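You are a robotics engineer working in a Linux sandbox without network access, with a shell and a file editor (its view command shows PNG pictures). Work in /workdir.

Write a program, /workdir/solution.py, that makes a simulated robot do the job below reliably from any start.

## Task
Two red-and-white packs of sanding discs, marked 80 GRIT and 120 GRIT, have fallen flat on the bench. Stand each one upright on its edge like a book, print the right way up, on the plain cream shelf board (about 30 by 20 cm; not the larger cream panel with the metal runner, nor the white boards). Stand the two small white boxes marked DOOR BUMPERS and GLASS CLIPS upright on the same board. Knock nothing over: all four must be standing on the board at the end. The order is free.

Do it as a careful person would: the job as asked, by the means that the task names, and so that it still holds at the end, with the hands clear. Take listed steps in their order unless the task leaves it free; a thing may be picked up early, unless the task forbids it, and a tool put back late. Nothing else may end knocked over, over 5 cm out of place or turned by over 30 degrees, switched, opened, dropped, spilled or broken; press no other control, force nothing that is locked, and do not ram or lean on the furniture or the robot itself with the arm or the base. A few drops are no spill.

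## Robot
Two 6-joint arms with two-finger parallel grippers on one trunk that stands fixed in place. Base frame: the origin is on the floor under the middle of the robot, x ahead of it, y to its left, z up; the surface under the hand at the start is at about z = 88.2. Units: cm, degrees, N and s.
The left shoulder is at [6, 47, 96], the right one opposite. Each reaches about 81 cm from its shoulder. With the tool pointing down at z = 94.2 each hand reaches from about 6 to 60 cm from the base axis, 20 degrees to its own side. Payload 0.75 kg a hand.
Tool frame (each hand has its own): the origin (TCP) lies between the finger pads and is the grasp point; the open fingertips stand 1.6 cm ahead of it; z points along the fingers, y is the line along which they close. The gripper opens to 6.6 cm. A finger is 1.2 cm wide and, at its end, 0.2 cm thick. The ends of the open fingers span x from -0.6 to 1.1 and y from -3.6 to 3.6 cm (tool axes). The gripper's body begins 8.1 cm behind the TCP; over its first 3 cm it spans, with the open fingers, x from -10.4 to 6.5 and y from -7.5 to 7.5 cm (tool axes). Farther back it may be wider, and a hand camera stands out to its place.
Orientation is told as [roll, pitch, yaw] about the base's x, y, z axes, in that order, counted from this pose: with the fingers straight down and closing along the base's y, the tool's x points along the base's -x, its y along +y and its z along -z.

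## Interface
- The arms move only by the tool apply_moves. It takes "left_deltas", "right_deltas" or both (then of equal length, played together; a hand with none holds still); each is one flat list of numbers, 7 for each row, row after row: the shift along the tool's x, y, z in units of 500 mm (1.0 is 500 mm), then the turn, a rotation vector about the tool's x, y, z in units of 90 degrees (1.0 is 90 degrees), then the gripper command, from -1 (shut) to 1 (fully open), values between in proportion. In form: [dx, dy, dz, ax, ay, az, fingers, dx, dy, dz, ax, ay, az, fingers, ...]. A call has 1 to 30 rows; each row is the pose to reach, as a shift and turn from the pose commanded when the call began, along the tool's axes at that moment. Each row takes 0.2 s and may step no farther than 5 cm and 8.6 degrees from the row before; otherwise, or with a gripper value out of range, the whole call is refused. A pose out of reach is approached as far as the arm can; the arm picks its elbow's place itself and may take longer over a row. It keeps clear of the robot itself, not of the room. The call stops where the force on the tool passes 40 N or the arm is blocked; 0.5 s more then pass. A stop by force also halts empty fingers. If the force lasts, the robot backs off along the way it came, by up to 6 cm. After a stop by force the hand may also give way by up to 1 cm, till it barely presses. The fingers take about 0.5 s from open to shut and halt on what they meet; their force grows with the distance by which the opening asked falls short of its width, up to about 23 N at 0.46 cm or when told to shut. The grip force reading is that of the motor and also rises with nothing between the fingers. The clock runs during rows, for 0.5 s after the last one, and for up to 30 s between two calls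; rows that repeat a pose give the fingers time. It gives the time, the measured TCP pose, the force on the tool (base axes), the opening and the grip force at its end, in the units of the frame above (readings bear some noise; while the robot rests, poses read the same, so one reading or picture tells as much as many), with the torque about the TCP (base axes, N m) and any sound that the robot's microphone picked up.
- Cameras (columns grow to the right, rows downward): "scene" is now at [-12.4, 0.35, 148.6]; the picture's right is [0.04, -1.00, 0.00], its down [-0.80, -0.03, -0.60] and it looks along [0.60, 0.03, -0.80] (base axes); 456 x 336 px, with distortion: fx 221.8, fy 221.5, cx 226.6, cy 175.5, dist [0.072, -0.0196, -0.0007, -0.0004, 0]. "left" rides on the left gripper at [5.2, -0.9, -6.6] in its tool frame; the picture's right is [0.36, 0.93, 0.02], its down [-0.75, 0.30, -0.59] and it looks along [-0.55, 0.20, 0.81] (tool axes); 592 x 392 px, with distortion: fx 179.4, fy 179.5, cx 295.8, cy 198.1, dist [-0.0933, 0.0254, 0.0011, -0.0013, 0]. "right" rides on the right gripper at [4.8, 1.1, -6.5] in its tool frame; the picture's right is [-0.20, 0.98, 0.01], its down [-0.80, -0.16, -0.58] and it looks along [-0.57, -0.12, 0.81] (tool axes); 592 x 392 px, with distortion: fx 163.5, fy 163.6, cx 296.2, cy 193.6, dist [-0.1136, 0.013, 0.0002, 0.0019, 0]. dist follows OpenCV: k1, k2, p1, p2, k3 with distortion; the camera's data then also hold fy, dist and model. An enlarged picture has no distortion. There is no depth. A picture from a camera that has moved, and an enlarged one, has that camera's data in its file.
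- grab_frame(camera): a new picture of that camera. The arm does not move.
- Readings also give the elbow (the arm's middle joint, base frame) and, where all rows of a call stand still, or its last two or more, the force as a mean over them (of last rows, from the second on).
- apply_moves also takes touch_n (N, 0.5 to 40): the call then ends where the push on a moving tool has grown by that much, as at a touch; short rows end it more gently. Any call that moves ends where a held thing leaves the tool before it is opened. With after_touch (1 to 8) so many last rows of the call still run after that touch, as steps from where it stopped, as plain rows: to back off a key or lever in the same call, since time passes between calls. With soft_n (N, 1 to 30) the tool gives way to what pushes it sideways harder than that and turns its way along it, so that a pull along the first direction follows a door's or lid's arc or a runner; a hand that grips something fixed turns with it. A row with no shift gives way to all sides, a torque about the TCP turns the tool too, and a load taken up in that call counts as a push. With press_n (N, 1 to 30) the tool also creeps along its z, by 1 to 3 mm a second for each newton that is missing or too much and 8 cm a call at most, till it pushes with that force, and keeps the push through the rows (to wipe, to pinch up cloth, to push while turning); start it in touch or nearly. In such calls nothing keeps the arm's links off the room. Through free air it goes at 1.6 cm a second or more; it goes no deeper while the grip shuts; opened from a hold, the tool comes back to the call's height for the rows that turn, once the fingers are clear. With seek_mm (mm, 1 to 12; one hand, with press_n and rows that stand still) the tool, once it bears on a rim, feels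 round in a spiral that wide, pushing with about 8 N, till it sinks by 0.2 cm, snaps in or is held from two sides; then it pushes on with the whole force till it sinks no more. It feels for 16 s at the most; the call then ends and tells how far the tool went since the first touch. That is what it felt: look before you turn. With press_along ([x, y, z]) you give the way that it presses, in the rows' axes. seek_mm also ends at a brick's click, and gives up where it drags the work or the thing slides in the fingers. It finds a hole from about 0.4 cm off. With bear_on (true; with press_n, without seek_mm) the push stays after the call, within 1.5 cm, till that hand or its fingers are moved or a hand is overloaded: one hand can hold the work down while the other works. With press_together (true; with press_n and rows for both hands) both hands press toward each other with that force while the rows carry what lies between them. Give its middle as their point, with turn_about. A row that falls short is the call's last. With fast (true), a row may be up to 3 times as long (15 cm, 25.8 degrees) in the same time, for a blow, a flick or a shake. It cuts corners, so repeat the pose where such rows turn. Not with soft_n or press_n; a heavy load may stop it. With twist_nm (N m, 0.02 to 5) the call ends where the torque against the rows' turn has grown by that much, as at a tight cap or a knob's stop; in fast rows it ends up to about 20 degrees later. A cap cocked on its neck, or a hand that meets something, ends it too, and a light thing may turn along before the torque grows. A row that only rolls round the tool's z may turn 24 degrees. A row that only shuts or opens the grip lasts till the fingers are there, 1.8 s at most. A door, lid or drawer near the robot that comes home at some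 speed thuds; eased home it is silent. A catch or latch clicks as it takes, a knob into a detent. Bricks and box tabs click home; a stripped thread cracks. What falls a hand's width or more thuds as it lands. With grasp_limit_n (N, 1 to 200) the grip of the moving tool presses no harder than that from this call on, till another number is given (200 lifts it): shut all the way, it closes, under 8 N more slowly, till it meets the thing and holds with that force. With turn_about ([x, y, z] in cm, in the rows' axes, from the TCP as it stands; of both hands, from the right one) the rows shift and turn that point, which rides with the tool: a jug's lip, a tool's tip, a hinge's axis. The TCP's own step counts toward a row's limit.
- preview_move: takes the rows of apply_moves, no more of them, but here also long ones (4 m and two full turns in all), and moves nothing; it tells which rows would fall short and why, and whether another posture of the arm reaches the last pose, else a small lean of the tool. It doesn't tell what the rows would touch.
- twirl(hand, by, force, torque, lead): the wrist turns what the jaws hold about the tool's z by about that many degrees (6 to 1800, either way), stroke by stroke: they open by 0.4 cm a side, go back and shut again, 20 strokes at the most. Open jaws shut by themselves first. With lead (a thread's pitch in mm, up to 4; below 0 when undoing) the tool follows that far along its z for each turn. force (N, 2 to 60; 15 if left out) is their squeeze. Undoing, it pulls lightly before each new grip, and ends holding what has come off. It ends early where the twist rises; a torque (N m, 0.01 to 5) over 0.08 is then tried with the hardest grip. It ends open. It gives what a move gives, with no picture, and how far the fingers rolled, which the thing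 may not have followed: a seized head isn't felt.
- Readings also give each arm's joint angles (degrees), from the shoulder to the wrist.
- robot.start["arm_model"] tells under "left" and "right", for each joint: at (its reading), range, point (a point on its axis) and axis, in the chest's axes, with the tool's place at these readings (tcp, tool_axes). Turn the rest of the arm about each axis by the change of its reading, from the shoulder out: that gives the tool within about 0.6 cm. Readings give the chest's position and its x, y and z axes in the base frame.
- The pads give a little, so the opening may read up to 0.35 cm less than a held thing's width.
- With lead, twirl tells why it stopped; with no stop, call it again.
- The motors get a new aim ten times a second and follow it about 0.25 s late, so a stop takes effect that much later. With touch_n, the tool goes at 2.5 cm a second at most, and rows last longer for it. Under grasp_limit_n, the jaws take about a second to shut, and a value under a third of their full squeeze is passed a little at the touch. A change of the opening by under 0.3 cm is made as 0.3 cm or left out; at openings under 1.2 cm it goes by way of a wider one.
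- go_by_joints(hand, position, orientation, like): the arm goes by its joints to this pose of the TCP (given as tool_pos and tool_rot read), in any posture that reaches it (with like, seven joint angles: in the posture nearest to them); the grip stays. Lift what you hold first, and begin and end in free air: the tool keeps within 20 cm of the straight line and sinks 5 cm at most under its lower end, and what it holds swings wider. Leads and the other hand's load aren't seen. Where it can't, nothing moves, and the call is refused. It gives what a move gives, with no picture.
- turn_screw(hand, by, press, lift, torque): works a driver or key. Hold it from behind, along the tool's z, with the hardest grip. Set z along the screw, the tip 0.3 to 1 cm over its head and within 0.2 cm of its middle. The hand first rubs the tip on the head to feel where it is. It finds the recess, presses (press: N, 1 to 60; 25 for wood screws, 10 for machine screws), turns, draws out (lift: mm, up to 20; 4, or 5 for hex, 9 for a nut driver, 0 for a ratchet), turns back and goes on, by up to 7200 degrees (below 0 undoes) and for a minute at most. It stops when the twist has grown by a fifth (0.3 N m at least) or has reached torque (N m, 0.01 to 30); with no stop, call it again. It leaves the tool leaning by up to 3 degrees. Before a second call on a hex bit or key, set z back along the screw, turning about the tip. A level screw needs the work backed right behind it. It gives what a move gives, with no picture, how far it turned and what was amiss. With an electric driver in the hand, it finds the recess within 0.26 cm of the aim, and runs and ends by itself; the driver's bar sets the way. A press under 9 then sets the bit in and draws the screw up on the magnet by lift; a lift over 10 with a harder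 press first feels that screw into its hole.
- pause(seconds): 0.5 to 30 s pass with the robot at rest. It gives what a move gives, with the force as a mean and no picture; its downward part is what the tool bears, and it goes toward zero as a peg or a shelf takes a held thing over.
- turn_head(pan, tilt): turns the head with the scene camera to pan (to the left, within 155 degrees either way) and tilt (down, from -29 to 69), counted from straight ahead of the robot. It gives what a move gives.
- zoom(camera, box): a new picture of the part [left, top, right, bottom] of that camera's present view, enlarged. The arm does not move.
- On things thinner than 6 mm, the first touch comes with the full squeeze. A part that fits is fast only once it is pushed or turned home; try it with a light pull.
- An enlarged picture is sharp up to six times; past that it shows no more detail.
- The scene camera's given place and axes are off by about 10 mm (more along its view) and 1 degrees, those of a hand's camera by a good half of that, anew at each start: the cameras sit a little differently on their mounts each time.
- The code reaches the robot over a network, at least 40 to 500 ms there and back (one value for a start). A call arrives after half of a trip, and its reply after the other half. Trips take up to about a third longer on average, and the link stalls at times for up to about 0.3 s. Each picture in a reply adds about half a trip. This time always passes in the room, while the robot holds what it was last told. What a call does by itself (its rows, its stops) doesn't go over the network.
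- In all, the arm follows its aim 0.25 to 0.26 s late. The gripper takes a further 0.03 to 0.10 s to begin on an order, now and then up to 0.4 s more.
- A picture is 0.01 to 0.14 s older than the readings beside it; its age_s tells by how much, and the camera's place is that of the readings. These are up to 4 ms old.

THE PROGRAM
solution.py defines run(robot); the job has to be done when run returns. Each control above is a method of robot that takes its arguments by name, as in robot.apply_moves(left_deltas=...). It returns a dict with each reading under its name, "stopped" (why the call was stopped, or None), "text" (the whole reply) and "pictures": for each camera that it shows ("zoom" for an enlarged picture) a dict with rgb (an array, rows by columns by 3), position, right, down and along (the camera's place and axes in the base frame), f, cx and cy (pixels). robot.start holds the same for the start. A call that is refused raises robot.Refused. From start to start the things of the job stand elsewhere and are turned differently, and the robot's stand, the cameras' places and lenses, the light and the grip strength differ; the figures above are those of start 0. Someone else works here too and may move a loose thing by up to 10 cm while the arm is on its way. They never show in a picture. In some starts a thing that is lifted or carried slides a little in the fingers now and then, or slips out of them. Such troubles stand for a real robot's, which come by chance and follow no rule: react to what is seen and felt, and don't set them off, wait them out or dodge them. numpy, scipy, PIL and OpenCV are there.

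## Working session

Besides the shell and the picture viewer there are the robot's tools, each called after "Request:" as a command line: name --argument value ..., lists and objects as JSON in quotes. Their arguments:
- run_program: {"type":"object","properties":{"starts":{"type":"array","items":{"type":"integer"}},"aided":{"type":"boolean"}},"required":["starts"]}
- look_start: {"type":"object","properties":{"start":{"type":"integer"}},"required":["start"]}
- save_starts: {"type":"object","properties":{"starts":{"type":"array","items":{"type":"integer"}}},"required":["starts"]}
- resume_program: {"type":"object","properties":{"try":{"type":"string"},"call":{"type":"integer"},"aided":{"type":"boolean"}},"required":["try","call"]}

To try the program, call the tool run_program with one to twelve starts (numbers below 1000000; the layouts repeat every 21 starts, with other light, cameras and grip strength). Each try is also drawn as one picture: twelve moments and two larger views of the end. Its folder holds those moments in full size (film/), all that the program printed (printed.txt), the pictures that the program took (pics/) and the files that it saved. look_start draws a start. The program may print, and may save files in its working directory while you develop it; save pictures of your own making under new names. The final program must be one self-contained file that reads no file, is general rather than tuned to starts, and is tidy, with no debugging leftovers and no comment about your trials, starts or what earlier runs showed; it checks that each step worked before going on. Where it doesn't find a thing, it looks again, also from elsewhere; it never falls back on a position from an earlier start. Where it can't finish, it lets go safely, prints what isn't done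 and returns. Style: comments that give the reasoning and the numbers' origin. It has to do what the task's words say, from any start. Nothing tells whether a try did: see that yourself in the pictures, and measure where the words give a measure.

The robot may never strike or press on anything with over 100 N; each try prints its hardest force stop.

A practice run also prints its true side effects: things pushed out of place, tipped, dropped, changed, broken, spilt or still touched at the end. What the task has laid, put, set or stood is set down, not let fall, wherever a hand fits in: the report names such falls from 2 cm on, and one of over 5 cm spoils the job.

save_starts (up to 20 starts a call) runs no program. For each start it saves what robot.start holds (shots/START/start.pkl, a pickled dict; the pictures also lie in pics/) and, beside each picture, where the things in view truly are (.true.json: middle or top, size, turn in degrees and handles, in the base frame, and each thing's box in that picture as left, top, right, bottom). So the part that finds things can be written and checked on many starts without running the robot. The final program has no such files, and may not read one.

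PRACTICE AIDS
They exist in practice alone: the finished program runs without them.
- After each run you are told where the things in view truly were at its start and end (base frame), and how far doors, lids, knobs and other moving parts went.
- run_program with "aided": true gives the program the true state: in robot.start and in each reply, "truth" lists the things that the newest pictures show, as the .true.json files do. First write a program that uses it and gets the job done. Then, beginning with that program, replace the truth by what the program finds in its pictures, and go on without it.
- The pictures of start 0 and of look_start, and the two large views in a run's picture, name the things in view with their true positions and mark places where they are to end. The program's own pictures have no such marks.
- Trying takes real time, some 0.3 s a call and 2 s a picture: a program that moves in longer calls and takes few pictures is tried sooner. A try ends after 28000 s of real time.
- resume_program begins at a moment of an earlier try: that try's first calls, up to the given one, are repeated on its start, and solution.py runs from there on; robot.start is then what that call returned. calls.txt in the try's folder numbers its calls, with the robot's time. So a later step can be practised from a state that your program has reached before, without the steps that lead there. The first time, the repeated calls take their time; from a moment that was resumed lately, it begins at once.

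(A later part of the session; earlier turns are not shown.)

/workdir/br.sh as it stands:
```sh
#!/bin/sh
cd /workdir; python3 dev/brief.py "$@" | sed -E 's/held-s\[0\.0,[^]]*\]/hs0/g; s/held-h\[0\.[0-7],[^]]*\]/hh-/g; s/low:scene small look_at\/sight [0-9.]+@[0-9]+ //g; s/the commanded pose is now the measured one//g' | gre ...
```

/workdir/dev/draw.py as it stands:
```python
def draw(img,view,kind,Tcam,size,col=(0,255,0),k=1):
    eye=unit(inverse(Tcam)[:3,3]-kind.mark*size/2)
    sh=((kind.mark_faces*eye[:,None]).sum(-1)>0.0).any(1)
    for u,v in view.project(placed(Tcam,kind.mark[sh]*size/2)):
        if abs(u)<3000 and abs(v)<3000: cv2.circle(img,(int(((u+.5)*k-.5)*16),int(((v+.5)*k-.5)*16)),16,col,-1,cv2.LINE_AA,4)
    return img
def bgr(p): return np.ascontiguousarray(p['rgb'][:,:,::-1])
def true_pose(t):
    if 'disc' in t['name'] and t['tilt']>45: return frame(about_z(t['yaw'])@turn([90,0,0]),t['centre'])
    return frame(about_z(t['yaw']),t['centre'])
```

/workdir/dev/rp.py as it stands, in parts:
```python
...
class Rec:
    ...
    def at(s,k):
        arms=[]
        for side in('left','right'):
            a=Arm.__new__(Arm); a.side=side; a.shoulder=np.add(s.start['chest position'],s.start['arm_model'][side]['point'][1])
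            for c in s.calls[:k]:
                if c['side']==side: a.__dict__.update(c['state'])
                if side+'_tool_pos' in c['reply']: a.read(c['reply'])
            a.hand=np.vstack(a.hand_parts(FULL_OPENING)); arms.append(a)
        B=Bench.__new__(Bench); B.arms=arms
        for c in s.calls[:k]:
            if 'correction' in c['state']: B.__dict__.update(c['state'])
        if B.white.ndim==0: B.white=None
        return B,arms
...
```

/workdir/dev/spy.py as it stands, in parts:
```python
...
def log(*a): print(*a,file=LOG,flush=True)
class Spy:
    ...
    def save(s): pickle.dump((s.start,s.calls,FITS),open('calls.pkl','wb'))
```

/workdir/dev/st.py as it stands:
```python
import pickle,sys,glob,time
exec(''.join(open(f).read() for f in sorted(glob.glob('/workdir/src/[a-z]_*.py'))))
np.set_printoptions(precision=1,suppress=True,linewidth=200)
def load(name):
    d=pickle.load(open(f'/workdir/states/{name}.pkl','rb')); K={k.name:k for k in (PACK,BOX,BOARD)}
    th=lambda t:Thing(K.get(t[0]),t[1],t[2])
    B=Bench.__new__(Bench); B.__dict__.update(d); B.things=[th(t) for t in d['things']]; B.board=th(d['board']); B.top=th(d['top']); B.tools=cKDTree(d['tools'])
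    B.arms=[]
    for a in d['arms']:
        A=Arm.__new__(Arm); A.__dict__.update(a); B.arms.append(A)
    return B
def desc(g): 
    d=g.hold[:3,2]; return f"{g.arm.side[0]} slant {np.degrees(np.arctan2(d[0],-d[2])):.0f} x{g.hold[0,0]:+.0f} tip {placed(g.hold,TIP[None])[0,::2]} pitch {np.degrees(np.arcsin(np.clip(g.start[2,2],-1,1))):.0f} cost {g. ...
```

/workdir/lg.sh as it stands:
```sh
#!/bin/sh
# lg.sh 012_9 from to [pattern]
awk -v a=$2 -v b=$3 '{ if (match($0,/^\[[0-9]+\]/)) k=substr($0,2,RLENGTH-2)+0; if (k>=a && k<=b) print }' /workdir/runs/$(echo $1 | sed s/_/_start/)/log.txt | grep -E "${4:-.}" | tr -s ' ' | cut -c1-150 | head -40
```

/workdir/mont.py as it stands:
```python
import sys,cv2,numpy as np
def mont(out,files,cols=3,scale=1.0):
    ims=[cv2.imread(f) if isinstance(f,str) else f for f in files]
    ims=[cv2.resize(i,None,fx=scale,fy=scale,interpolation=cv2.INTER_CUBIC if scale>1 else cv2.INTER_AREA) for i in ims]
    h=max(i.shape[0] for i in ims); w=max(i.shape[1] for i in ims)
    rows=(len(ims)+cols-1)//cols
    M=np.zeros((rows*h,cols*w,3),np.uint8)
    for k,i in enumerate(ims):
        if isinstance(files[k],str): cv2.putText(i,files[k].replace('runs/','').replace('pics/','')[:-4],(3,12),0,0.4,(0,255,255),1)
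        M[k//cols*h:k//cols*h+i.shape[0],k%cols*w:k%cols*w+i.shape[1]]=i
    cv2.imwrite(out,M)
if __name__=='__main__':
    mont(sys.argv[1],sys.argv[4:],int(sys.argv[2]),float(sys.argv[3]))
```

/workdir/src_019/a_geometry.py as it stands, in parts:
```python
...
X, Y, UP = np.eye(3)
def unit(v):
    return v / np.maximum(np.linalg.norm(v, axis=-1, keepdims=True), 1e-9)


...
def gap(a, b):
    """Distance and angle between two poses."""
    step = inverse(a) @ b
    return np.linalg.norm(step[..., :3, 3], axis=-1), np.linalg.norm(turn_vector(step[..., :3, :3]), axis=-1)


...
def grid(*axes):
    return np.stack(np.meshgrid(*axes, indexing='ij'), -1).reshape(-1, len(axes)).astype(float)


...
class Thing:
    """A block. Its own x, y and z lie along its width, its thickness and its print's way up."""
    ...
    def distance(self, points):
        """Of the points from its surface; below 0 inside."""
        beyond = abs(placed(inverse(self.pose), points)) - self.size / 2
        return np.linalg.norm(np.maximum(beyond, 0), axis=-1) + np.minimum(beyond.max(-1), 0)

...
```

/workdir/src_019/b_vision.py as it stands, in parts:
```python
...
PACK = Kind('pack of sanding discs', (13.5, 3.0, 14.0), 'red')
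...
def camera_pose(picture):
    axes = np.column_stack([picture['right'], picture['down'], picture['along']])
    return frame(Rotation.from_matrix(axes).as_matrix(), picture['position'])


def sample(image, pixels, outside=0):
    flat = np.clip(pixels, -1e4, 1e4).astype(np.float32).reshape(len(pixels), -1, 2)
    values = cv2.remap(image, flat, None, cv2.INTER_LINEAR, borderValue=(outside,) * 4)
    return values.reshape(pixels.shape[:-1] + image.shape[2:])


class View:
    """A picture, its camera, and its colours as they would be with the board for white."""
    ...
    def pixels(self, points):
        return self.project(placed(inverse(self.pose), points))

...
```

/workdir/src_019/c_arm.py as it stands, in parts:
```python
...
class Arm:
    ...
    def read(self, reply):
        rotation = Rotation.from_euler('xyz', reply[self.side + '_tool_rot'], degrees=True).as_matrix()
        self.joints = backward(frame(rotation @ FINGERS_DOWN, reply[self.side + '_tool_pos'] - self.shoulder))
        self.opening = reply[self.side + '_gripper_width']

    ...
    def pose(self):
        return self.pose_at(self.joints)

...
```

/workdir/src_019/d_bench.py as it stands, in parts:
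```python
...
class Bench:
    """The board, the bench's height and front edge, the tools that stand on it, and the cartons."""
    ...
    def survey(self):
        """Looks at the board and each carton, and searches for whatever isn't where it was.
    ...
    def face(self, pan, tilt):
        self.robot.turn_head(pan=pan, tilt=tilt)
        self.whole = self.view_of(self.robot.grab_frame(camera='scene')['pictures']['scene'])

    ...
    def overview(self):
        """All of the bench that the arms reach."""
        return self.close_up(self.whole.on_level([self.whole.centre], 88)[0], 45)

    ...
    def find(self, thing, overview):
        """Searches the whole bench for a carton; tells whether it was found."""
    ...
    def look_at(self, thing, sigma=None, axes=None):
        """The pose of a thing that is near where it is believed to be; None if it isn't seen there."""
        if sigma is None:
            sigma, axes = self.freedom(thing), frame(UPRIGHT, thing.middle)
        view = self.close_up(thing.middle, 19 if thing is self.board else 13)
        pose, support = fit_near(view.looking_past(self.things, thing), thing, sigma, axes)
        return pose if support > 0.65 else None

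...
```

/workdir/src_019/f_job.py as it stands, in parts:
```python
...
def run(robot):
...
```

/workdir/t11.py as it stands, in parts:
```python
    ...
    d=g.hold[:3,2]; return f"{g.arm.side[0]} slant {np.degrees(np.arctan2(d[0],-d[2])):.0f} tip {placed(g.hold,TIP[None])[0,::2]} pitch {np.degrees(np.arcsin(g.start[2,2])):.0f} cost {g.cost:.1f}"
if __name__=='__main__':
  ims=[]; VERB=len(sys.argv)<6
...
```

```bash
cd /workdir && ./br.sh runs/019_* | cut -c1-900
```

```text
== 019_start105 | small:l,28,c0.4@12 | small:r,42,c0.9@50 slide@91 | pack:r,28,c1.9@108 slide@153 | pack:l,21,c1.9@171 held-s[1.0,-1.0,-0.4,0.3,-0.7,5.2,0.2]@187 real 413 cpu 26
== 019_start106 | small:l,49,c1.2@12 | small:r,21,c0.2@51 slide@89 | pack:l,-21,c1.8@107 held-h[0.9,-0.0,-0.2,-0.9,-0.1,-0.3,2.2]@123 held-s[0.9,-0.2,0.4,-0.0,6.7,1.7,-1.8]@124 slide@147 | pack:r,14,c1.7@164 real 389 cpu 27
== 019_start108 | small:l,70,c3.3@12 !move the way is out of reach@15 | small:l,42,c0.9@22 held-h[0.9,-0.1,0.1,0.9,-0.1,0.6,0.0]@39 held-s[1.0,-0.2,-0.1,-1.1,0.2,-0.5,0.0]@40 | small:r,42,c0.9@62 | pack:l,-35,c3.8@104 | pack:r,42,c4.1@145 real 335 cpu 22
== 019_start109 | small:l,-21,c0.2@12 hh-@29 hh-@34 hs0@35 replan | small:r,0,c0.0@53 | pack:l,21,c3.8@94 low:hand pack sight/g 0.00@100 low:scene pack look_at/sight 0.00@101 !sight it has been moved@101 low:scene pack look_at/follow 0.00@106 slide@113 | pack:l,21,c3.7@132 low:scene small look_at/follow 0.74@171 slide@172 | pack:r,7,c2.3@190 real 502 cpu 58
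== 019_start111 | small:l,-21,c0.2@12 | small:r,42,c0.9@54 slide@88 | pack:r,14,c2.5@105 slide@145 | pack:l,-21,c2.6@163 real 401 cpu 35
== 019_start112 | small:l,-70,c3.8@12 | small:r,49,c1.2@51 hs0@68 hs0@73 slide@92 low:hand pack sight/g 0.00@97 !sight it has been moved@98 slide@105 | pack:l,-21,c2.4@123 slide@159 | pack:l,35,c2.8@176 hs0@195 real 481 cpu 37
== 019_start114 push@12 low:scene small look_at/follow 0.00@30 | small:l,70,c3.1@34 hs0@50 | small:r,-42,c0.9@74 hh-@95 slide@112 | pack:r,21,c2.4@130 slide@168 | pack:l,-14,c2.3@186 real 437 cpu 34
== 019_start115 | small:l,49,c1.3@12 held-h[0.8,-0.1,0.1,-1.6,-0.5,-0.6,-0.0]@27 held-s[0.9,-0.1,-0.1,1.2,0.6,0.8,-0.4]@28 replan hh-@32 | small:r,-28,c0.4@51 slide@90 | pack:l,42,c5.4@107 slide@147 low:hand pack sight/g 0.00@152 low:scene pack look_at/sight 0.00@153 !sight it has been moved@153 low:scene pack look_at/follow 0.00@158 slide@164 | pack:l,0,c2.0@181 held-h[0.8,0.9,0.0,-0.5,0.2,-0.5,-0.5]@196 held-s[0.9,0.8,0.9,-1.4,0.5,0.9,-0.3]@197 held-s[0.8,0.7,0.3,-1.2,1.1,0.3,0.2]@202 real 463 cpu 43
== 019_start117 | small:l,-49,c1.7@12 | small:r,0,c0.0@51 held-s[0.8,1.0,-0.4,-0.9,1.7,0.4,-0.5]@69 slide@94 | pack:l,21,c2.8@111 hh-@127 held-s[0.9,1.2,-0.5,-1.2,-0.2,-0.6,0.1]@128 held-s[0.9,0.6,1.0,0.5,-0.1,-0.9,-0.7]@133 low:scene pack look_at/follow 0.73@148 slide@151 low:scene pack look_at/sight 0.00@154 low:hand pack sight/g 0.00@156 low:scene pack look_at/sight 0.00@157 !sight it has been moved@157 low:scene pack look_at/follow 0.73@161 low:scene pack look_at/follow 0.00@162 find False@171 find False@177 find False@184 slide@188 low:scene pack look_at/follow 0.71@203 | pack:r,7,c2.5@206 real 544 cpu 55
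== 019_start119 | small:l,28,c0.4@12 | small:r,21,c0.2@52 slide@93 | pack:r,-35,c4.3@110 hs0@127 slide@150 | pack:r,7,c2.6@168 real 478 cpu 35
== 019_start121 | small:r,70,c2.7@12 hs0@33 | small:l,28,c0.4@51 slide@92 | pack:r,35,c3.9@109 held-s[1.0,-0.1,-0.6,0.1,-6.8,-0.8,-0.6]@125 replan slide@153 | pack:l,-14,c2.3@170 real 420 cpu 35
== 019_start122 | small:l,49,c1.2@12 | small:r,-42,c0.9@51 slide@94 !sight it has been moved@97 low:scene pack look_at/follow 0.00@101 slide@108 | pack:r,28,c2.6@125 hh-@141 slide@167 | pack:l,-21,c2.3@187 real 464 cpu 30
```

```bash
cd /workdir && cat > dev/ends.py <<'E'
# montage of the end views of some runs
import sys
from PIL import Image, ImageDraw
ims=[]
for r in sys.argv[2:]:
    im=Image.open(f'{r}/film.png').convert('RGB').crop((170,700,470,900)).resize((600,400),Image.LANCZOS)
    ImageDraw.Draw(im).text((5,5),r,fill='yellow'); ims.append(im)
n=min(3,len(ims)) if len(ims)!=4 else 2
M=Image.new('RGB',(600*n,400*((len(ims)+n-1)//n)))
for i,im in enumerate(ims): M.paste(im,(600*(i%n),400*(i//n)))
M.save(sys.argv[1])
E
python3 dev/ends.py v/ends019.png runs/019_start105 runs/019_start109 runs/019_start119 runs/019_start121; ./lg.sh 019_108 11 24; echo; ./lg.sh 019_117 146 206; cat dev/pics.py
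```

```text
[11] find True<small [59.63 30.2 95.32] yaw -23.9 up [-0. 0. 1.]>[ 8.92 4.92 10.84]
[12] find True<small [ 49.1 -29.37 95.32] yaw 0.6 up [0. 0. 1.]>[ 8.9 4.94 10.86]
[12] plan_placing (<left slant 70 tip [0. 0.42] pitch 90 cost 3.3>, arr(19, 4, 4))
[12] > take <small [59.63 30.2 95.32] yaw -23.9 up [-0. 0. 1.]> <left slant 70 tip [0. 0.42] pitch 90 cost 3.3>
[14] fit_near hand small sight/g support 0.94 [ 0.6 -1.9 -0.89] [-2.3 -0.6 0. ]
[15] fit_near scene small look_at/sight support 0.97 [-0.02 -0.01 0. ] [0. 0. 0.1]
[15] TROUBLE in move the way is out of reach
[18] fit_near scene shelf look_at/follow support 0.99 [ 0. 0. -0.] [0. 0. 0.]
[19] fit_near scene pack look_at/follow support 0.91 [-0. -0.02 -0. ] [0. 0. 0.2]
[20] fit_near scene pack look_at/follow support 0.97 [0. 0. 0.] [ 0. -0. -0.]
[21] fit_near scene small look_at/follow support 0.98 [-0.02 -0.01 0. ] [0. 0. 0.]
[22] fit_near scene small look_at/follow support 0.89 [-0. -0. -0.] [-0. -0.1 0. ]
[22] plan_placing (<left slant 42 tip [0. 0.42] pitch 90 cost 0.9>, arr(20, 4, 4))
[22] > take <small [59.61 30.19 95.32] yaw -23.9 up [-0. 0. 1.]> <left slant 42 tip [0. 0.42] pitch 90 cost 0.9>
[24] fit_near hand small sight/g support 0.91 [-0.05 0.05 0.11] [-0.5 0.1 -0. ]

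[147] fit_near scene shelf look_at/follow support 0.96 [0.01 0. 0. ] [-0. -0. -0.]
[148] fit_near scene pack look_at/follow support 0.73 [ 0.24 -0.01 0. ] [-0.1 -0. 1. ]
[149] fit_near scene pack look_at/follow support 0.96 [ 0. -0. -0.01] [-0. -0. -0.]
[150] fit_near scene small look_at/follow support 0.95 [ 0. 0. -0.] [ 0. -0. -0.]
[151] fit_near scene small look_at/follow support 0.99 [-0. 0.01 0. ] [-0. -0. -0.1]
[151] > slide <pack [ 29.91 -36.19 88.69] yaw -89.8 up [ 0. 1. -0.]> <right [-2.46 5.99 0. ] cost 2.7>
[153] fit_near hand pack sight/g support 0.97 [ 0.16 -0.69 0.07] [-1.1 0.4 0.6]
[154] fit_near scene pack look_at/sight support 0.00 [0.62 0.4 0. ] [-0. -0. -0.2]
[155] move [0.06 0.02 0.19] [ 0. -0.2 -0.1] F [1.6, 2.0, 7.0] w 6.59 q [ 23. -9. 125. -4. 65. 22.]
[156] fit_near hand pack sight/g support 0.00 [ 0.08 -0.06 0.13] [-0.2 -0.1 0.2]
[157] fit_near scene pack look_at/sight support 0.00 [0.89 0.05 0. ] [-0. 0. 1.]
[157] TROUBLE in sight it has been moved
[160] fit_near scene shelf look_at/follow support 0.95 [-0. -0.01 -0. ] [-0. -0. -0.]
[161] fit_near scene pack look_at/follow support 0.73 [0. 0.01 0. ] [-0. -0. -0.3]
[162] fit_near scene pack look_at/follow support 0.00 [ 1.85 -0.35 -0. ] [-0. 0. 2.]
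[163] fit_near scene small look_at/follow support 0.95 [ 0. -0. -0.] [ 0. -0. 0.]
[164] fit_near scene small look_at/follow support 0.99 [-0. 0. 0.] [ 0. -0. -0.]
[171] find False
[177] find False
[184] find False
[188] find True<pack [ 33.17 -41.2 88.72] yaw -87.8 up [ 0. 1. -0.]>[14.48 2.76 15.06]
[188] > slide <pack [ 33.17 -41.2 88.72] yaw -87.8 up [ 0. 1. -0.]> <right [-5.71 8.98 0. ] cost 3.3>
[190] fit_near hand pack sight/g support 0.97 [-0.11 0.05 -0. ] [-0.6 0. 0.1]
[191] fit_near scene pack look_at/sight support 0.92 [-0.01 0.01 -0. ] [ 0. -0. -0.]
[192] move [ 0.1 -0.02 0.2 ] [ 0. -0.1 0.1] F [1.3, 2.1, 8.6] w 6.59 q [ 12. -7. 122. -5. 65. 11.]
[193] fit_near hand pack sight/g support 0.96 [0.01 0.02 0.01] [-0.4 0.1 0.1]
[194] fit_near scene pack look_at/sight support 0.90 [-0.01 0. -0. ] [-0. -0. -0.]
[195] step_to [-0. -0.07 -0.04] [ 0.1 -0. -0. ] F [1.7, -0.7, 7.9] w 6.59 z 92.65
[196] step_to [ 0.02 -0.01 0.07] [ 0.1 -0.1 -0.1] F [2.5, -0.3, 6.8] w 6.59 z 91.97
[198] move [ 0.62 -0.37 -0.06] [-0.4 -1.4 0.3] F [5.8, -4.2, 9.5] w 6.59 q [ 33. -9. 127. -6. 62. 32.]
[199] move [-0. -0.05 -0.8 ] [-0.2 0.3 0. ] F [0.6, 0.2, -9.6] w 6.59 q [ 33. -11. 125. -6. 67. 31.]
[202] fit_near scene shelf look_at/follow support 0.95 [ 0.07 -0.01 0. ] [-0. -0. -0.]
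[203] fit_near scene pack look_at/follow support 0.71 [0.09 0.02 0. ] [-0. -0. -0.1]
[204] fit_near scene small look_at/follow support 0.96 [ 0.11 -0.02 0. ] [-0. -0. 0.]
[205] fit_near scene small look_at/follow support 0.95 [0.1 0. 0.01] [-0. 0. -0.1]
[206] fit_near scene pack look_at/follow support 0.98 [ 0.79 -0.21 0.01] [-0. -0. 0.4]
[206] plan_placing (<right slant 7 tip [-1.41 4.33] pitch 19 cost 2.5>, arr(29, 4, 4))
[206] > take <pack [ 28.25 -32.43 88.72] yaw -87.4 up [ 0. 1. -0.]> <right slant 7 tip [-1.41 4.33] pitch 19 cost 2.5>
import pickle,sys,cv2,numpy as np
sys.path.insert(0,'/workdir')
from mont import mont
st,calls=pickle.load(open(f'runs/{sys.argv[1]}/calls.pkl','rb'))
ims=[]
for a in sys.argv[4:]:
    lo,hi=(map(int,a.split('-')) if '-' in a else (int(a),int(a)))
    for k in range(lo,min(hi,len(calls))+1):
        for n,p in calls[k-1]['reply'].get('pictures',{}).items():
            im=np.ascontiguousarray(p['rgb'][:,:,::-1]); cv2.putText(im,f'{k} {n}',(3,14),0,.5,(0,255,255),1); ims.append(im)
mont('v/p.png',ims,int(sys.argv[2]),float(sys.argv[3]))
```

View /workdir/v/ends019.png

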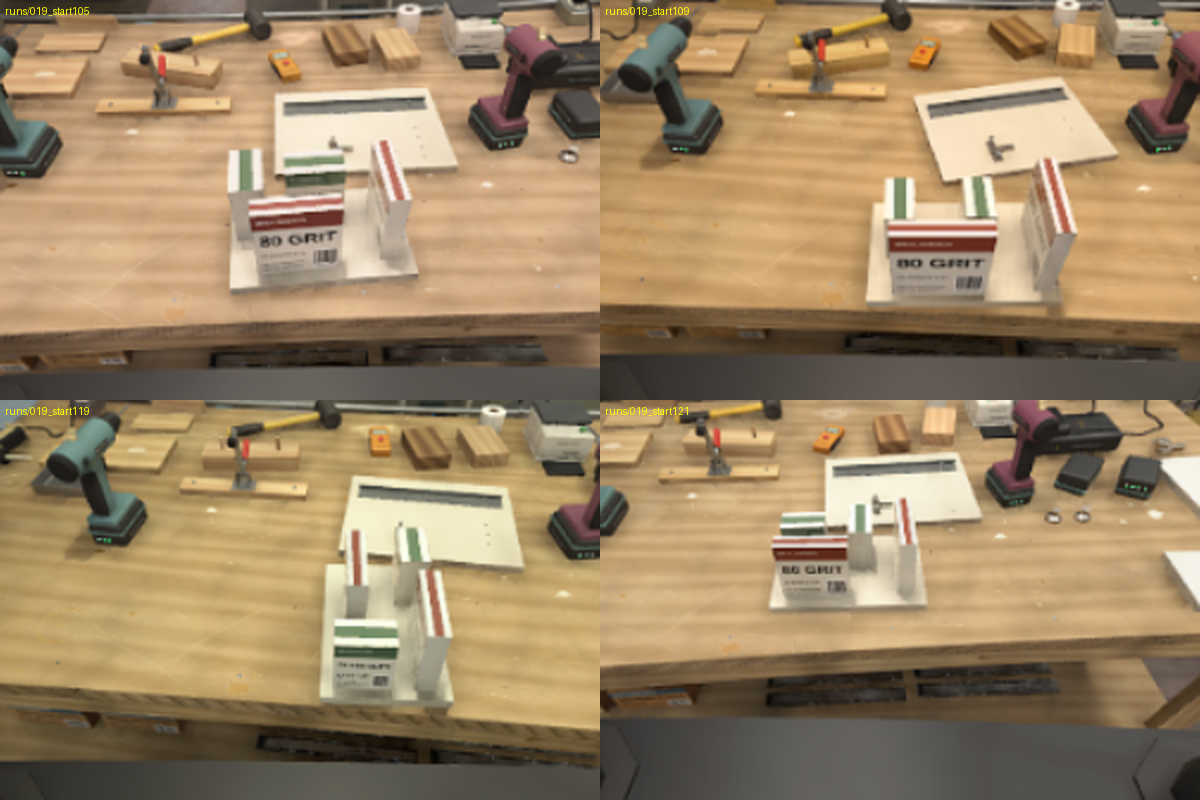

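```bash
cd /workdir && python3 dev/pics.py 019_start117 5 0.6 165-188 && python3 -c "
from PIL import Image; print(Image.open('v/p.png').size)"
```

```text
Traceback (most recent call last):
  File "/workdir/dev/pics.py", line 4, in <module>
    st,calls=pickle.load(open(f'runs/{sys.argv[1]}/calls.pkl','rb'))
    ^^^^^^^^
ValueError: too many values to unpack (expected 2)
```

View /workdir/v/p.png

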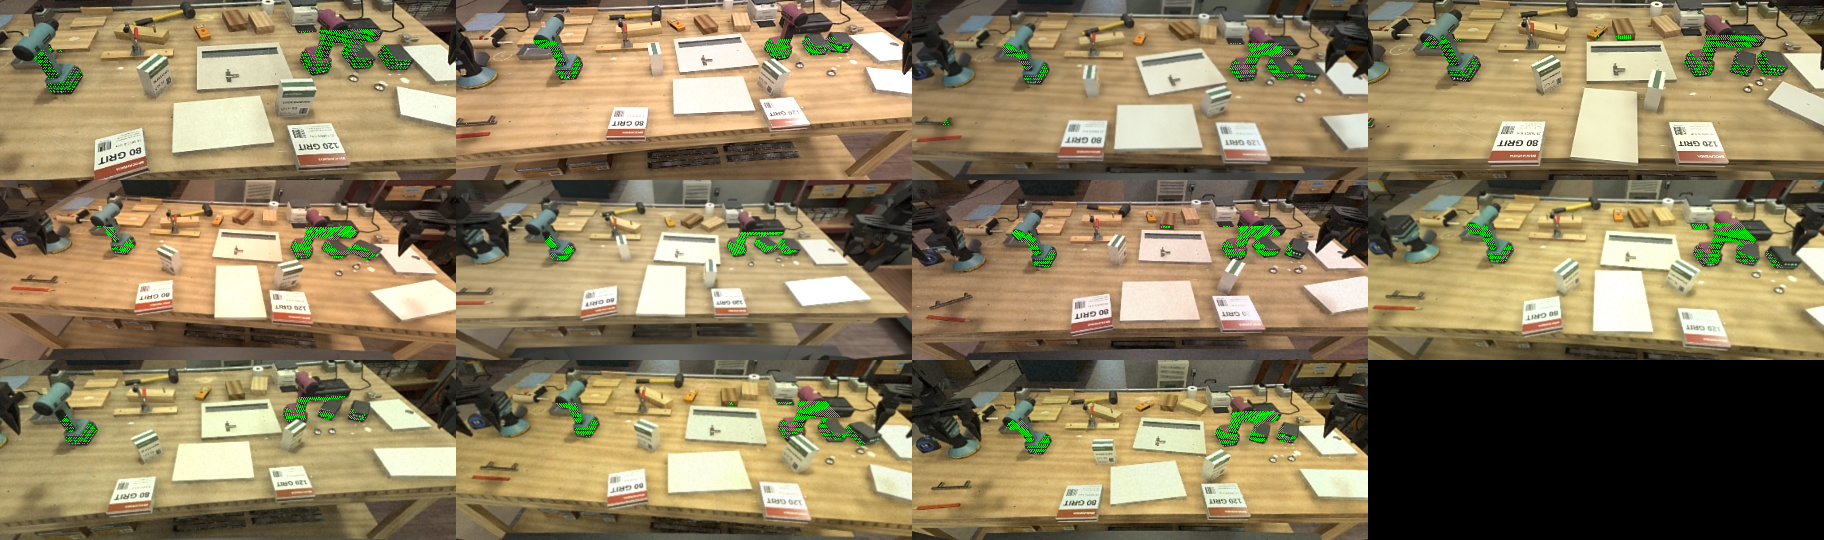

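```bash
cd /workdir && sed -i "s/'rb'))$/'rb'))[:2]/" dev/pics.py && python3 dev/pics.py 019_start117 5 0.6 148 165-188 && python3 -c "
from PIL import Image; print(Image.open('v/p.png').size)"
```

```text
(1370, 1010)
```

View /workdir/v/p.png

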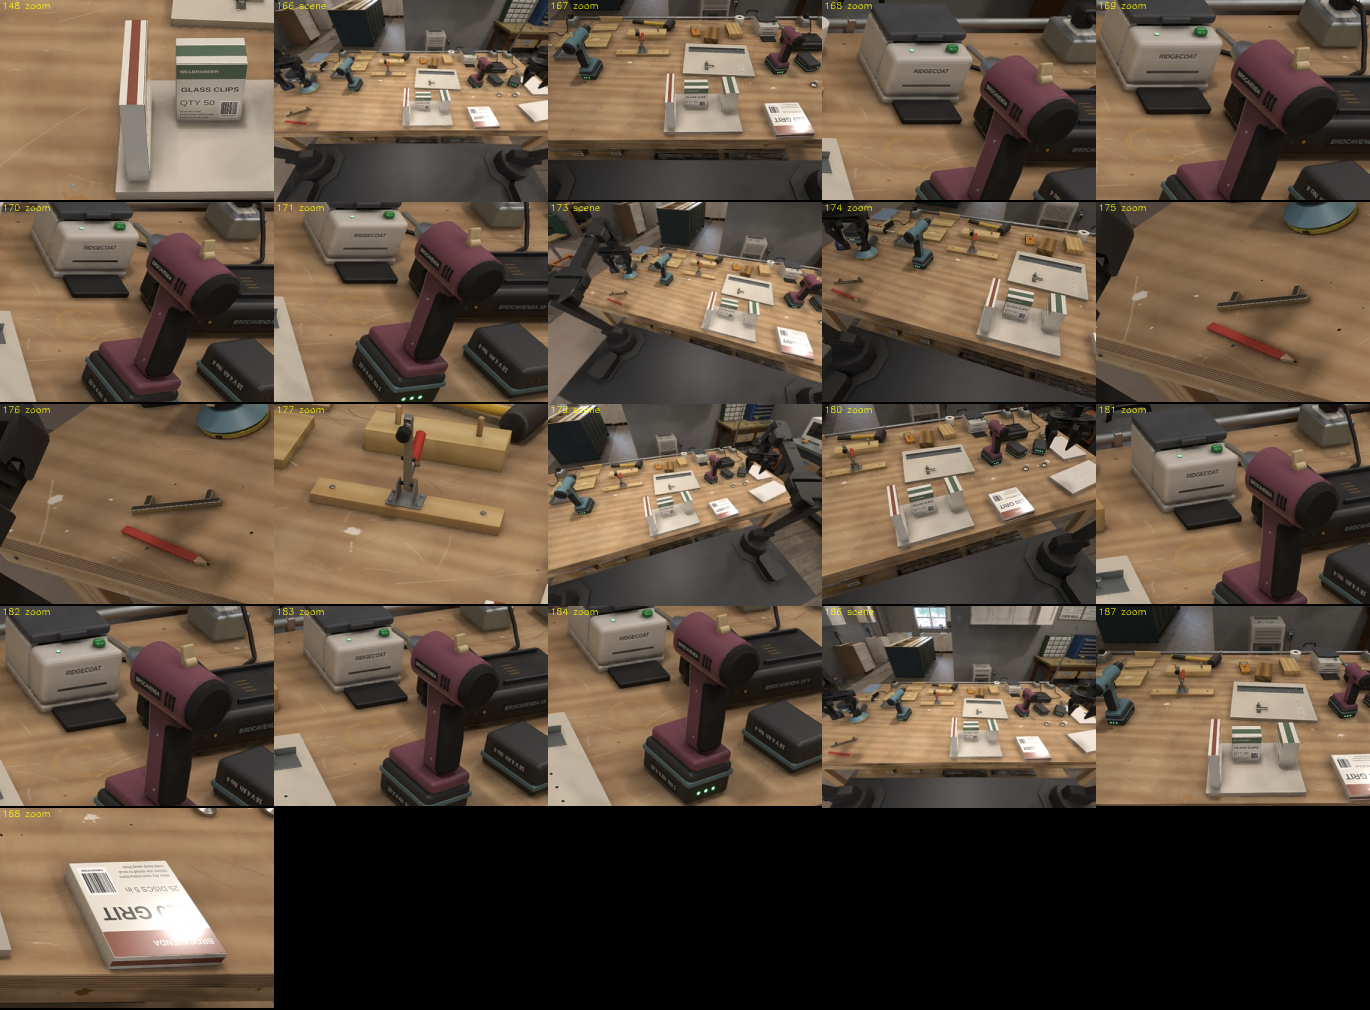

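```bash
cd /workdir && cat > t32.py <<'E'
exec(open('dev/st.py').read())
np.set_printoptions(precision=2)
from mont import mont
st,calls=pickle.load(open('runs/019_start117/calls.pkl','rb'))[:2]
first=[c for c in calls if c['name']=='grab_frame' and 'scene' in c['reply']['pictures']][0]['reply']['pictures']['scene']
white=View(first,camera_pose(first)).white; print(white)
ims=[]
for k in (167,188,171,180):
    p=calls[k-1]['reply']['pictures']['zoom']; v=View(p,camera_pose(p),white)
    ims+= [p['rgb'][:,:,::-1].copy(), (np.dstack([v.pale,v.bright,v.ink['red']])*255).astype(np.uint8)]
    r,g,b=cv2.split(np.log(v.rgb+.03))
    pts={188:[(x,222) for x in range(190,370,20)]+[(x,120) for x in (220,280)]+[(330,170),(60,60),(400,100)],171:[(290,60),(280,130),(220,230),(260,90)]}.get(k,[])
    for x,y in pts: print(k,x,y,p['rgb'][y,x],np.array([r[y,x]-g[y,x],g[y,x]-b[y,x],g[y,x],v.tint[y,x]]))
mont('v/p.png',ims,4,0.9)
E
python3 t32.py; ls shots | wc -l; ls runs | wc -l; head -30 t5.py | cut -c1-200; cat dev/fits.py | head -30
```

```text
[261.23 238.   219.61]
188 190 222 [156 104  90] [ 0.29  0.06 -0.75  0.26]
188 210 222 [170 122 109] [ 0.23  0.03 -0.62  0.21]
188 230 222 [184 142 129] [ 0.16  0.01 -0.47  0.15]
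188 250 222 [200 163 153] [ 0.11 -0.02 -0.34  0.12]
188 270 222 [215 190 181] [ 0.01 -0.03 -0.12  0.03]
188 290 222 [240 227 221] [-0.04 -0.06  0.02 -0.01]
188 310 222 [255 254 251] [-0.09 -0.07  0.09 -0.05]
188 330 222 [244 219 211] [ 0.01 -0.04 -0.05  0.03]
188 350 222 [255 243 233] [-0.03 -0.04 -0.01 -0.01]
188 220 120 [240 229 215] [-0.05 -0.01 -0.01 -0.04]
188 280 120 [249 239 228] [-0.05 -0.03  0.03 -0.03]
188 330 170 [255 247 237] [-0.06 -0.03 -0.03 -0.04]
188 60 60 [177 142 104] [ 0.12  0.22 -0.47 -0.  ]
188 400 100 [160 127  94] [ 0.13  0.2  -0.58  0.02]
171 290 60 [111  67  76] [ 0.37 -0.19 -1.16  0.47]
171 280 130 [71 44 39] [ 0.32  0.04 -1.52  0.3 ]
171 220 230 [68 40 41] [ 0.39 -0.1  -1.64  0.45]
171 260 90 [63 58 51] [-0.01  0.03 -1.25 -0.03]
40
87
for f in ('src/a_geometry.py','src/b_vision.py','dev/draw.py'): exec(open(f).read())
import pickle,time
from mont import mont
np.set_printoptions(precision=2,suppress=True,linewidth=200)
DOWN=np.diag([-1.,1,-1])
V=[]
for s in range(40):
    d=pickle.load(open(f'shots/{s}/start.pkl','rb'))
    for side in ('left','right'):
        T=frame(Rotation.from_euler('xyz',d[side+'_tool_rot'],degrees=True).as_matrix()@DOWN,d[side+'_tool_pos']); p=d['pictures'][side]
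        v=View(p,camera_pose(p)); V.append((v,inverse(T)@v.pose,p))
def outline(g):
    A=[g[0],g[1],-1.4]; B=[g[2],g[3],1.6]; C=[g[2],g[4],1.6]; D=[g[5],g[4],1.6]; E=[g[6],g[7],-1.4]
    return np.array([[A,B],[C,D],[D,E]])
def pts(g,w=6.6):
    o=outline(g)+[0,w/2,0]; t=np.linspace(.1,.9,10)[:,None]
    P=np.concatenate([a+t*(b-a) for a,b in o]); W=np.concatenate([0*t+(b-a) for a,b in o])
    return np.r_[P,P*[1,-1,1]],np.r_[W,-W*[1,-1,1]]
g=np.array([1.6,1.0,.6,.25,.1,-.6,-1.6,.3])
def fit(v,M,g,sg,x0=None,reaches=(24,12,6,3)):
    def mount(x): return frame(M[:3,:3]@turn(x[3:6]),M[:3,3]+x[:3])
    def marks(now):
        def locate(x,by=0): return v.project(placed(inverse(mount(x)),pts(x[6:])[0]+by))
        n=unit(locate(now,.01*pts(now[6:])[1])-locate(now))[:,::-1]*(-1,1)
        return locate,n,lambda i,o: ramp(sample(v.light,o)-sample(v.light,i),.2,.7)*ramp(sample(v.light,i),-.9,-1.3)
    m=np.r_[np.zeros(6),g]
    return fit_marks(v,marks,m if x0 is None else np.r_[x0[:6],g],m,np.r_[.4,.4,.4,.4,.4,.4,np.ones(8)*sg],reaches),mount
R=[fit(v,M,g,1e-3)[0] for v,M,p in V]
for it in range(5):
    R=[fit(v,M,g,.15,r[0],(8,3))[0] for (v,M,p),r in zip(V,R)]
# python3 dev/fits.py cols scale run:call ...   draws prior (red) and fit (green)
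exec(open('/workdir/dev/rp.py').read())
K={k.name:k for k in(PACK,BOX,BOARD)}; ims=[]; Rs={}
for a in sys.argv[3:]:
    run,ks=a.split(':'); run=run.replace('_','_start'); R=Rec(run); F=pickle.load(open(f'/workdir/runs/{run}/calls.pkl','rb'))[2]
    for k in map(int,ks.split(',')):
        v,im=R.view(k); txt=f'{run} {k}'
        im[v.clear<.5]=im[v.clear<.5]*.7+(75,0,0)
        for n,hand,kind,size,pose,sig,axes,(p,sup) in F:
            if n==k:
                draw(im,v,K[kind],inverse(v.pose)@pose,size,(0,0,255)); draw(im,v,K[kind],inverse(v.pose)@p,size)
                txt+=f' s{sup:.2f} c{colour_score(v,K[kind],size,(inverse(v.pose)@p)[None])[0]:.2f}'
        cv2.putText(im,txt,(3,14),0,.5,(0,255,255),1); ims.append(im)
mont('/workdir/v/p.png',ims,int(sys.argv[1]),float(sys.argv[2]))
```

View /workdir/v/p.png

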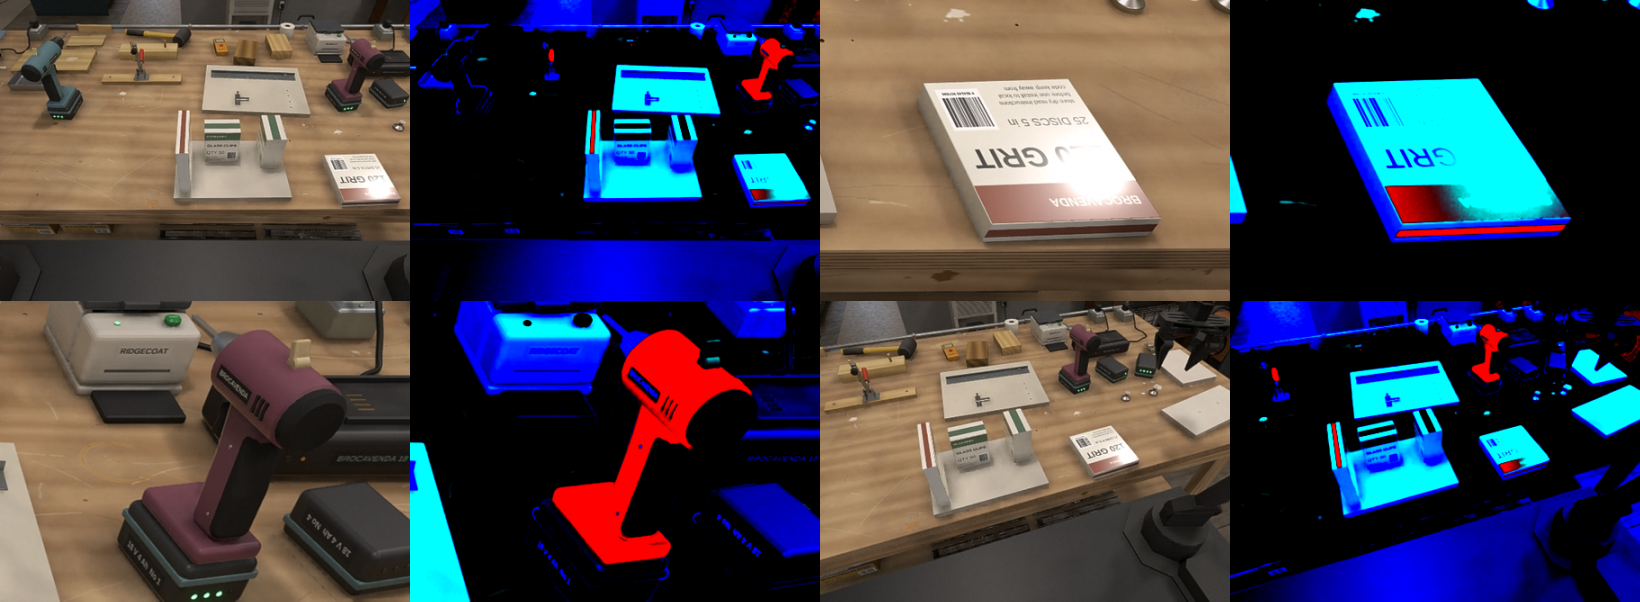

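```bash
cd /workdir && nproc && cat dev/rp.py && cat > t33.py <<'E'
# glare stress test of the first survey:  t33.py srcdir runs...
import pickle,sys,glob,time,os
os.environ['OMP_NUM_THREADS']=os.environ['OPENBLAS_NUM_THREADS']='1'
exec(''.join(open(f).read() for f in sorted(glob.glob(f'/workdir/{sys.argv[1]}/[a-z]_*.py'))))
cv2.setNumThreads(1)
np.set_printoptions(precision=2,suppress=True,linewidth=200)
def Kof(p): return np.array([[p['f'],0,p['cx']],[0,p.get('fy',p['f']),p['cy']],[0,0,1.]])
class Fake:
    def __init__(s,run):
        st,calls=pickle.load(open(f'{run}/calls.pkl','rb'))[:2]
        k=[c['name'] for c in calls].index('turn_head'); s.scene=calls[k+1]['reply']; s.z=[]
        for c in calls[k+2:]:
            if c['name']!='zoom': break
            s.z.append(c['reply']['pictures']['zoom'])
        s.z.sort(key=lambda p:p['f']); s.glare=[]; s.n=0
        p=s.scene['pictures']['scene']; s.v=View(p,camera_pose(p))
    def turn_head(s,**k): s.turns+=1
    turns=0
    def grab_frame(s,camera): return s.scene
    def zoom(s,camera,box):
        s.n+=1; p=s.scene['pictures']['scene']; l,t,r,b=box
        rays=cv2.undistortPoints(np.array([[(l+r)/2,(t+b)/2],[l,(t+b)/2],[r,(t+b)/2]],float)[:,None],Kof(p),s.v.dist)[:,0]
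        rays=unit(np.c_[rays,np.ones(3)])@s.v.pose[:3,:3].T; al=rays[0]; ri=unit(np.cross(s.v.pose[:3,1],al)); R=np.c_[ri,np.cross(al,ri),al]
        q=dict(position=p['position'],right=R[:,0],down=R[:,1],along=al,f=228/np.tan(np.arccos(rays[1]@rays[2])/2),cx=227.5,cy=167.5)
        px=grid(np.arange(336),np.arange(456))[:,::-1]; d=np.c_[px,np.ones(len(px))]@np.linalg.inv(Kof(q)).T@R.T
        im=sample(p['rgb'].astype(np.float32),s.v.pixels(d*50+p['position']).reshape(336,456,2))
        for z in s.z:
            H=Kof(q)@R.T@camera_pose(z)[:3,:3]@np.linalg.inv(Kof(z))
            w=cv2.warpPerspective(np.dstack([z['rgb'],np.ones(z['rgb'].shape[:2])]).astype(np.float32),H,(456,336),flags=cv2.INTER_CUBIC)
            if z['f']<1.5*q['f']: im=np.where(abs(w[...,3:]-1)<.001,w[...,:3],im)
        for th,c,corr in s.glare:
            cam=camera_pose(q)@corr; dd=d@R@cam[:3,:3].T; P=cam[:3,3]+dd*((c[2]-cam[2,3])/dd[:,2])[:,None]
            a=(np.exp(-np.linalg.norm(P-c,axis=1)/6)*(th.distance(P)<.03)).reshape(336,456).astype(np.float32)
            im=255-(255-im)*(1-cv2.GaussianBlur(a,(0,0),.7)[...,None])
        q['rgb']=np.clip(im,0,255).astype(np.uint8); s.last=q
        return dict(pictures=dict(zoom=q))
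def one(run):
    R=Fake(run); B=Bench(R,[]); out=run[5:]+f' {B.survey()} miss {len(B.missing)} z{R.n}'
    packs=[t for t in B.things if t.kind is PACK]; res=[]
    for off in (0,4):
        R.glare=[(t,t.middle+t.size[1]/2*UP+t.pose[:3,2]*5.3+off*t.pose[:3,0],B.correction) for t in packs]
        out+=f' | off {off}'
        for t in packs:
            p=B.look_at(t); out+=' F' if p is None else f' f{gap(p,t.pose)[0]:.1f}'
            keep=B.things; B.things=[o for o in keep if o is not t]; n=Thing(PACK,PACK.size,None); R.n=0
            ok=B.find(n,B.overview()); B.things=keep
            out+=f'/{gap(n.pose,t.pose)[0]:.1f},{gap(n.pose,t.pose)[1]:.0f},s{abs(n.size-t.size).max():.1f},z{R.n-1}' if ok else '/MISS'
            res.append((p is not None,ok,ok and gap(n.pose,t.pose)[0]<.6 and gap(n.pose,t.pose)[1]<4))
    return out,res
if __name__=='__main__':
    from multiprocessing import Pool
    A=[]
    for o,r in Pool(int(os.environ.get('J',4))).imap(one,sys.argv[2:]): print(o,flush=True); A+=r
    print(len(A),np.sum(A,0))
E
time python3 t33.py src runs/019_start1{05,06,08,09,11,12,14,15,17,19,21,22}
```

```text
2
# rebuilds the state at a call of a recorded run
import pickle,sys,glob,time
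sys.path.insert(0,'/workdir')
from mont import mont
exec(''.join(open(f).read() for f in sorted(glob.glob('/workdir/src/[a-z]_*.py'))))
exec(open('/workdir/dev/draw.py').read())
np.set_printoptions(precision=2,suppress=True,linewidth=200)
class Rec:
    def __init__(s,run):
        s.start,s.calls=pickle.load(open(f'/workdir/runs/{run}/calls.pkl','rb'))[:2]
    def at(s,k):
        arms=[]
        for side in('left','right'):
            a=Arm.__new__(Arm); a.side=side; a.shoulder=np.add(s.start['chest position'],s.start['arm_model'][side]['point'][1])
            for c in s.calls[:k]:
                if c['side']==side: a.__dict__.update(c['state'])
                if side+'_tool_pos' in c['reply']: a.read(c['reply'])
            a.hand=np.vstack(a.hand_parts(FULL_OPENING)); arms.append(a)
        B=Bench.__new__(Bench); B.arms=arms
        for c in s.calls[:k]:
            if 'correction' in c['state']: B.__dict__.update(c['state'])
        if B.white.ndim==0: B.white=None
        return B,arms
    def view(s,k):
        B,arms=s.at(k); (n,p),=s.calls[k-1]['reply']['pictures'].items()
        return (B if n in('scene','zoom') else arms[n=='right']).view_of(p),bgr(p)
019_start105 True miss 0 z6 | off 0 f0.0/0.0,0,s0.0,z1 f0.0/MISS | off 4 f0.0/0.0,0,s0.0,z1 f0.0/0.0,0,s0.0,z4
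019_start106 True miss 0 z7 | off 0 f0.0/0.1,0,s0.1,z1 f0.0/0.0,0,s0.0,z3 | off 4 f0.0/0.0,0,s0.0,z1 f0.0/0.0,0,s0.0,z1
019_start108 True miss 0 z6 | off 0 f0.0/0.1,0,s0.1,z2 f0.0/MISS | off 4 f0.0/0.1,0,s0.1,z1 f0.0/0.2,0,s0.3,z4
019_start109 True miss 0 z7 | off 0 f0.1/MISS f0.0/MISS | off 4 f0.1/MISS f0.0/0.2,0,s0.2,z1
019_start111 True miss 0 z7 | off 0 f0.0/0.0,0,s0.0,z1 f0.0/0.0,0,s0.0,z1 | off 4 f0.0/0.0,0,s0.0,z1 f0.0/0.0,0,s0.0,z1
019_start112 True miss 0 z7 | off 0 f0.1/MISS f0.1/MISS | off 4 f0.1/0.1,0,s0.1,z1 f0.1/0.1,0,s0.0,z2
019_start114 True miss 0 z7 | off 0 f0.0/0.0,0,s0.0,z3 f0.0/0.0,0,s0.0,z1 | off 4 f0.0/0.0,0,s0.0,z1 f0.0/0.0,0,s0.0,z1
019_start115 True miss 0 z7 | off 0 f0.1/0.2,0,s0.3,z4 f0.1/0.2,0,s0.3,z2 | off 4 f0.1/0.1,0,s0.1,z1 f0.1/0.1,0,s0.1,z1
019_start117 True miss 0 z8 | off 0 f0.0/MISS f0.0/MISS | off 4 f0.0/MISS f0.0/MISS
019_start119 True miss 0 z7 | off 0 f0.1/0.1,0,s0.2,z3 f0.1/MISS | off 4 f0.1/0.1,0,s0.0,z1 f0.1/0.1,0,s0.0,z3
019_start121 True miss 0 z7 | off 0 f0.1/MISS f0.1/MISS | off 4 f0.1/MISS f0.1/0.0,0,s0.0,z3
019_start122 True miss 0 z6 | off 0 f0.0/MISS f0.0/0.0,0,s0.0,z2 | off 4 f0.0/MISS f0.0/MISS
48 [48 30 30]
real	2m7.197s
user	3m49.306s
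sys	0m10.701s
```

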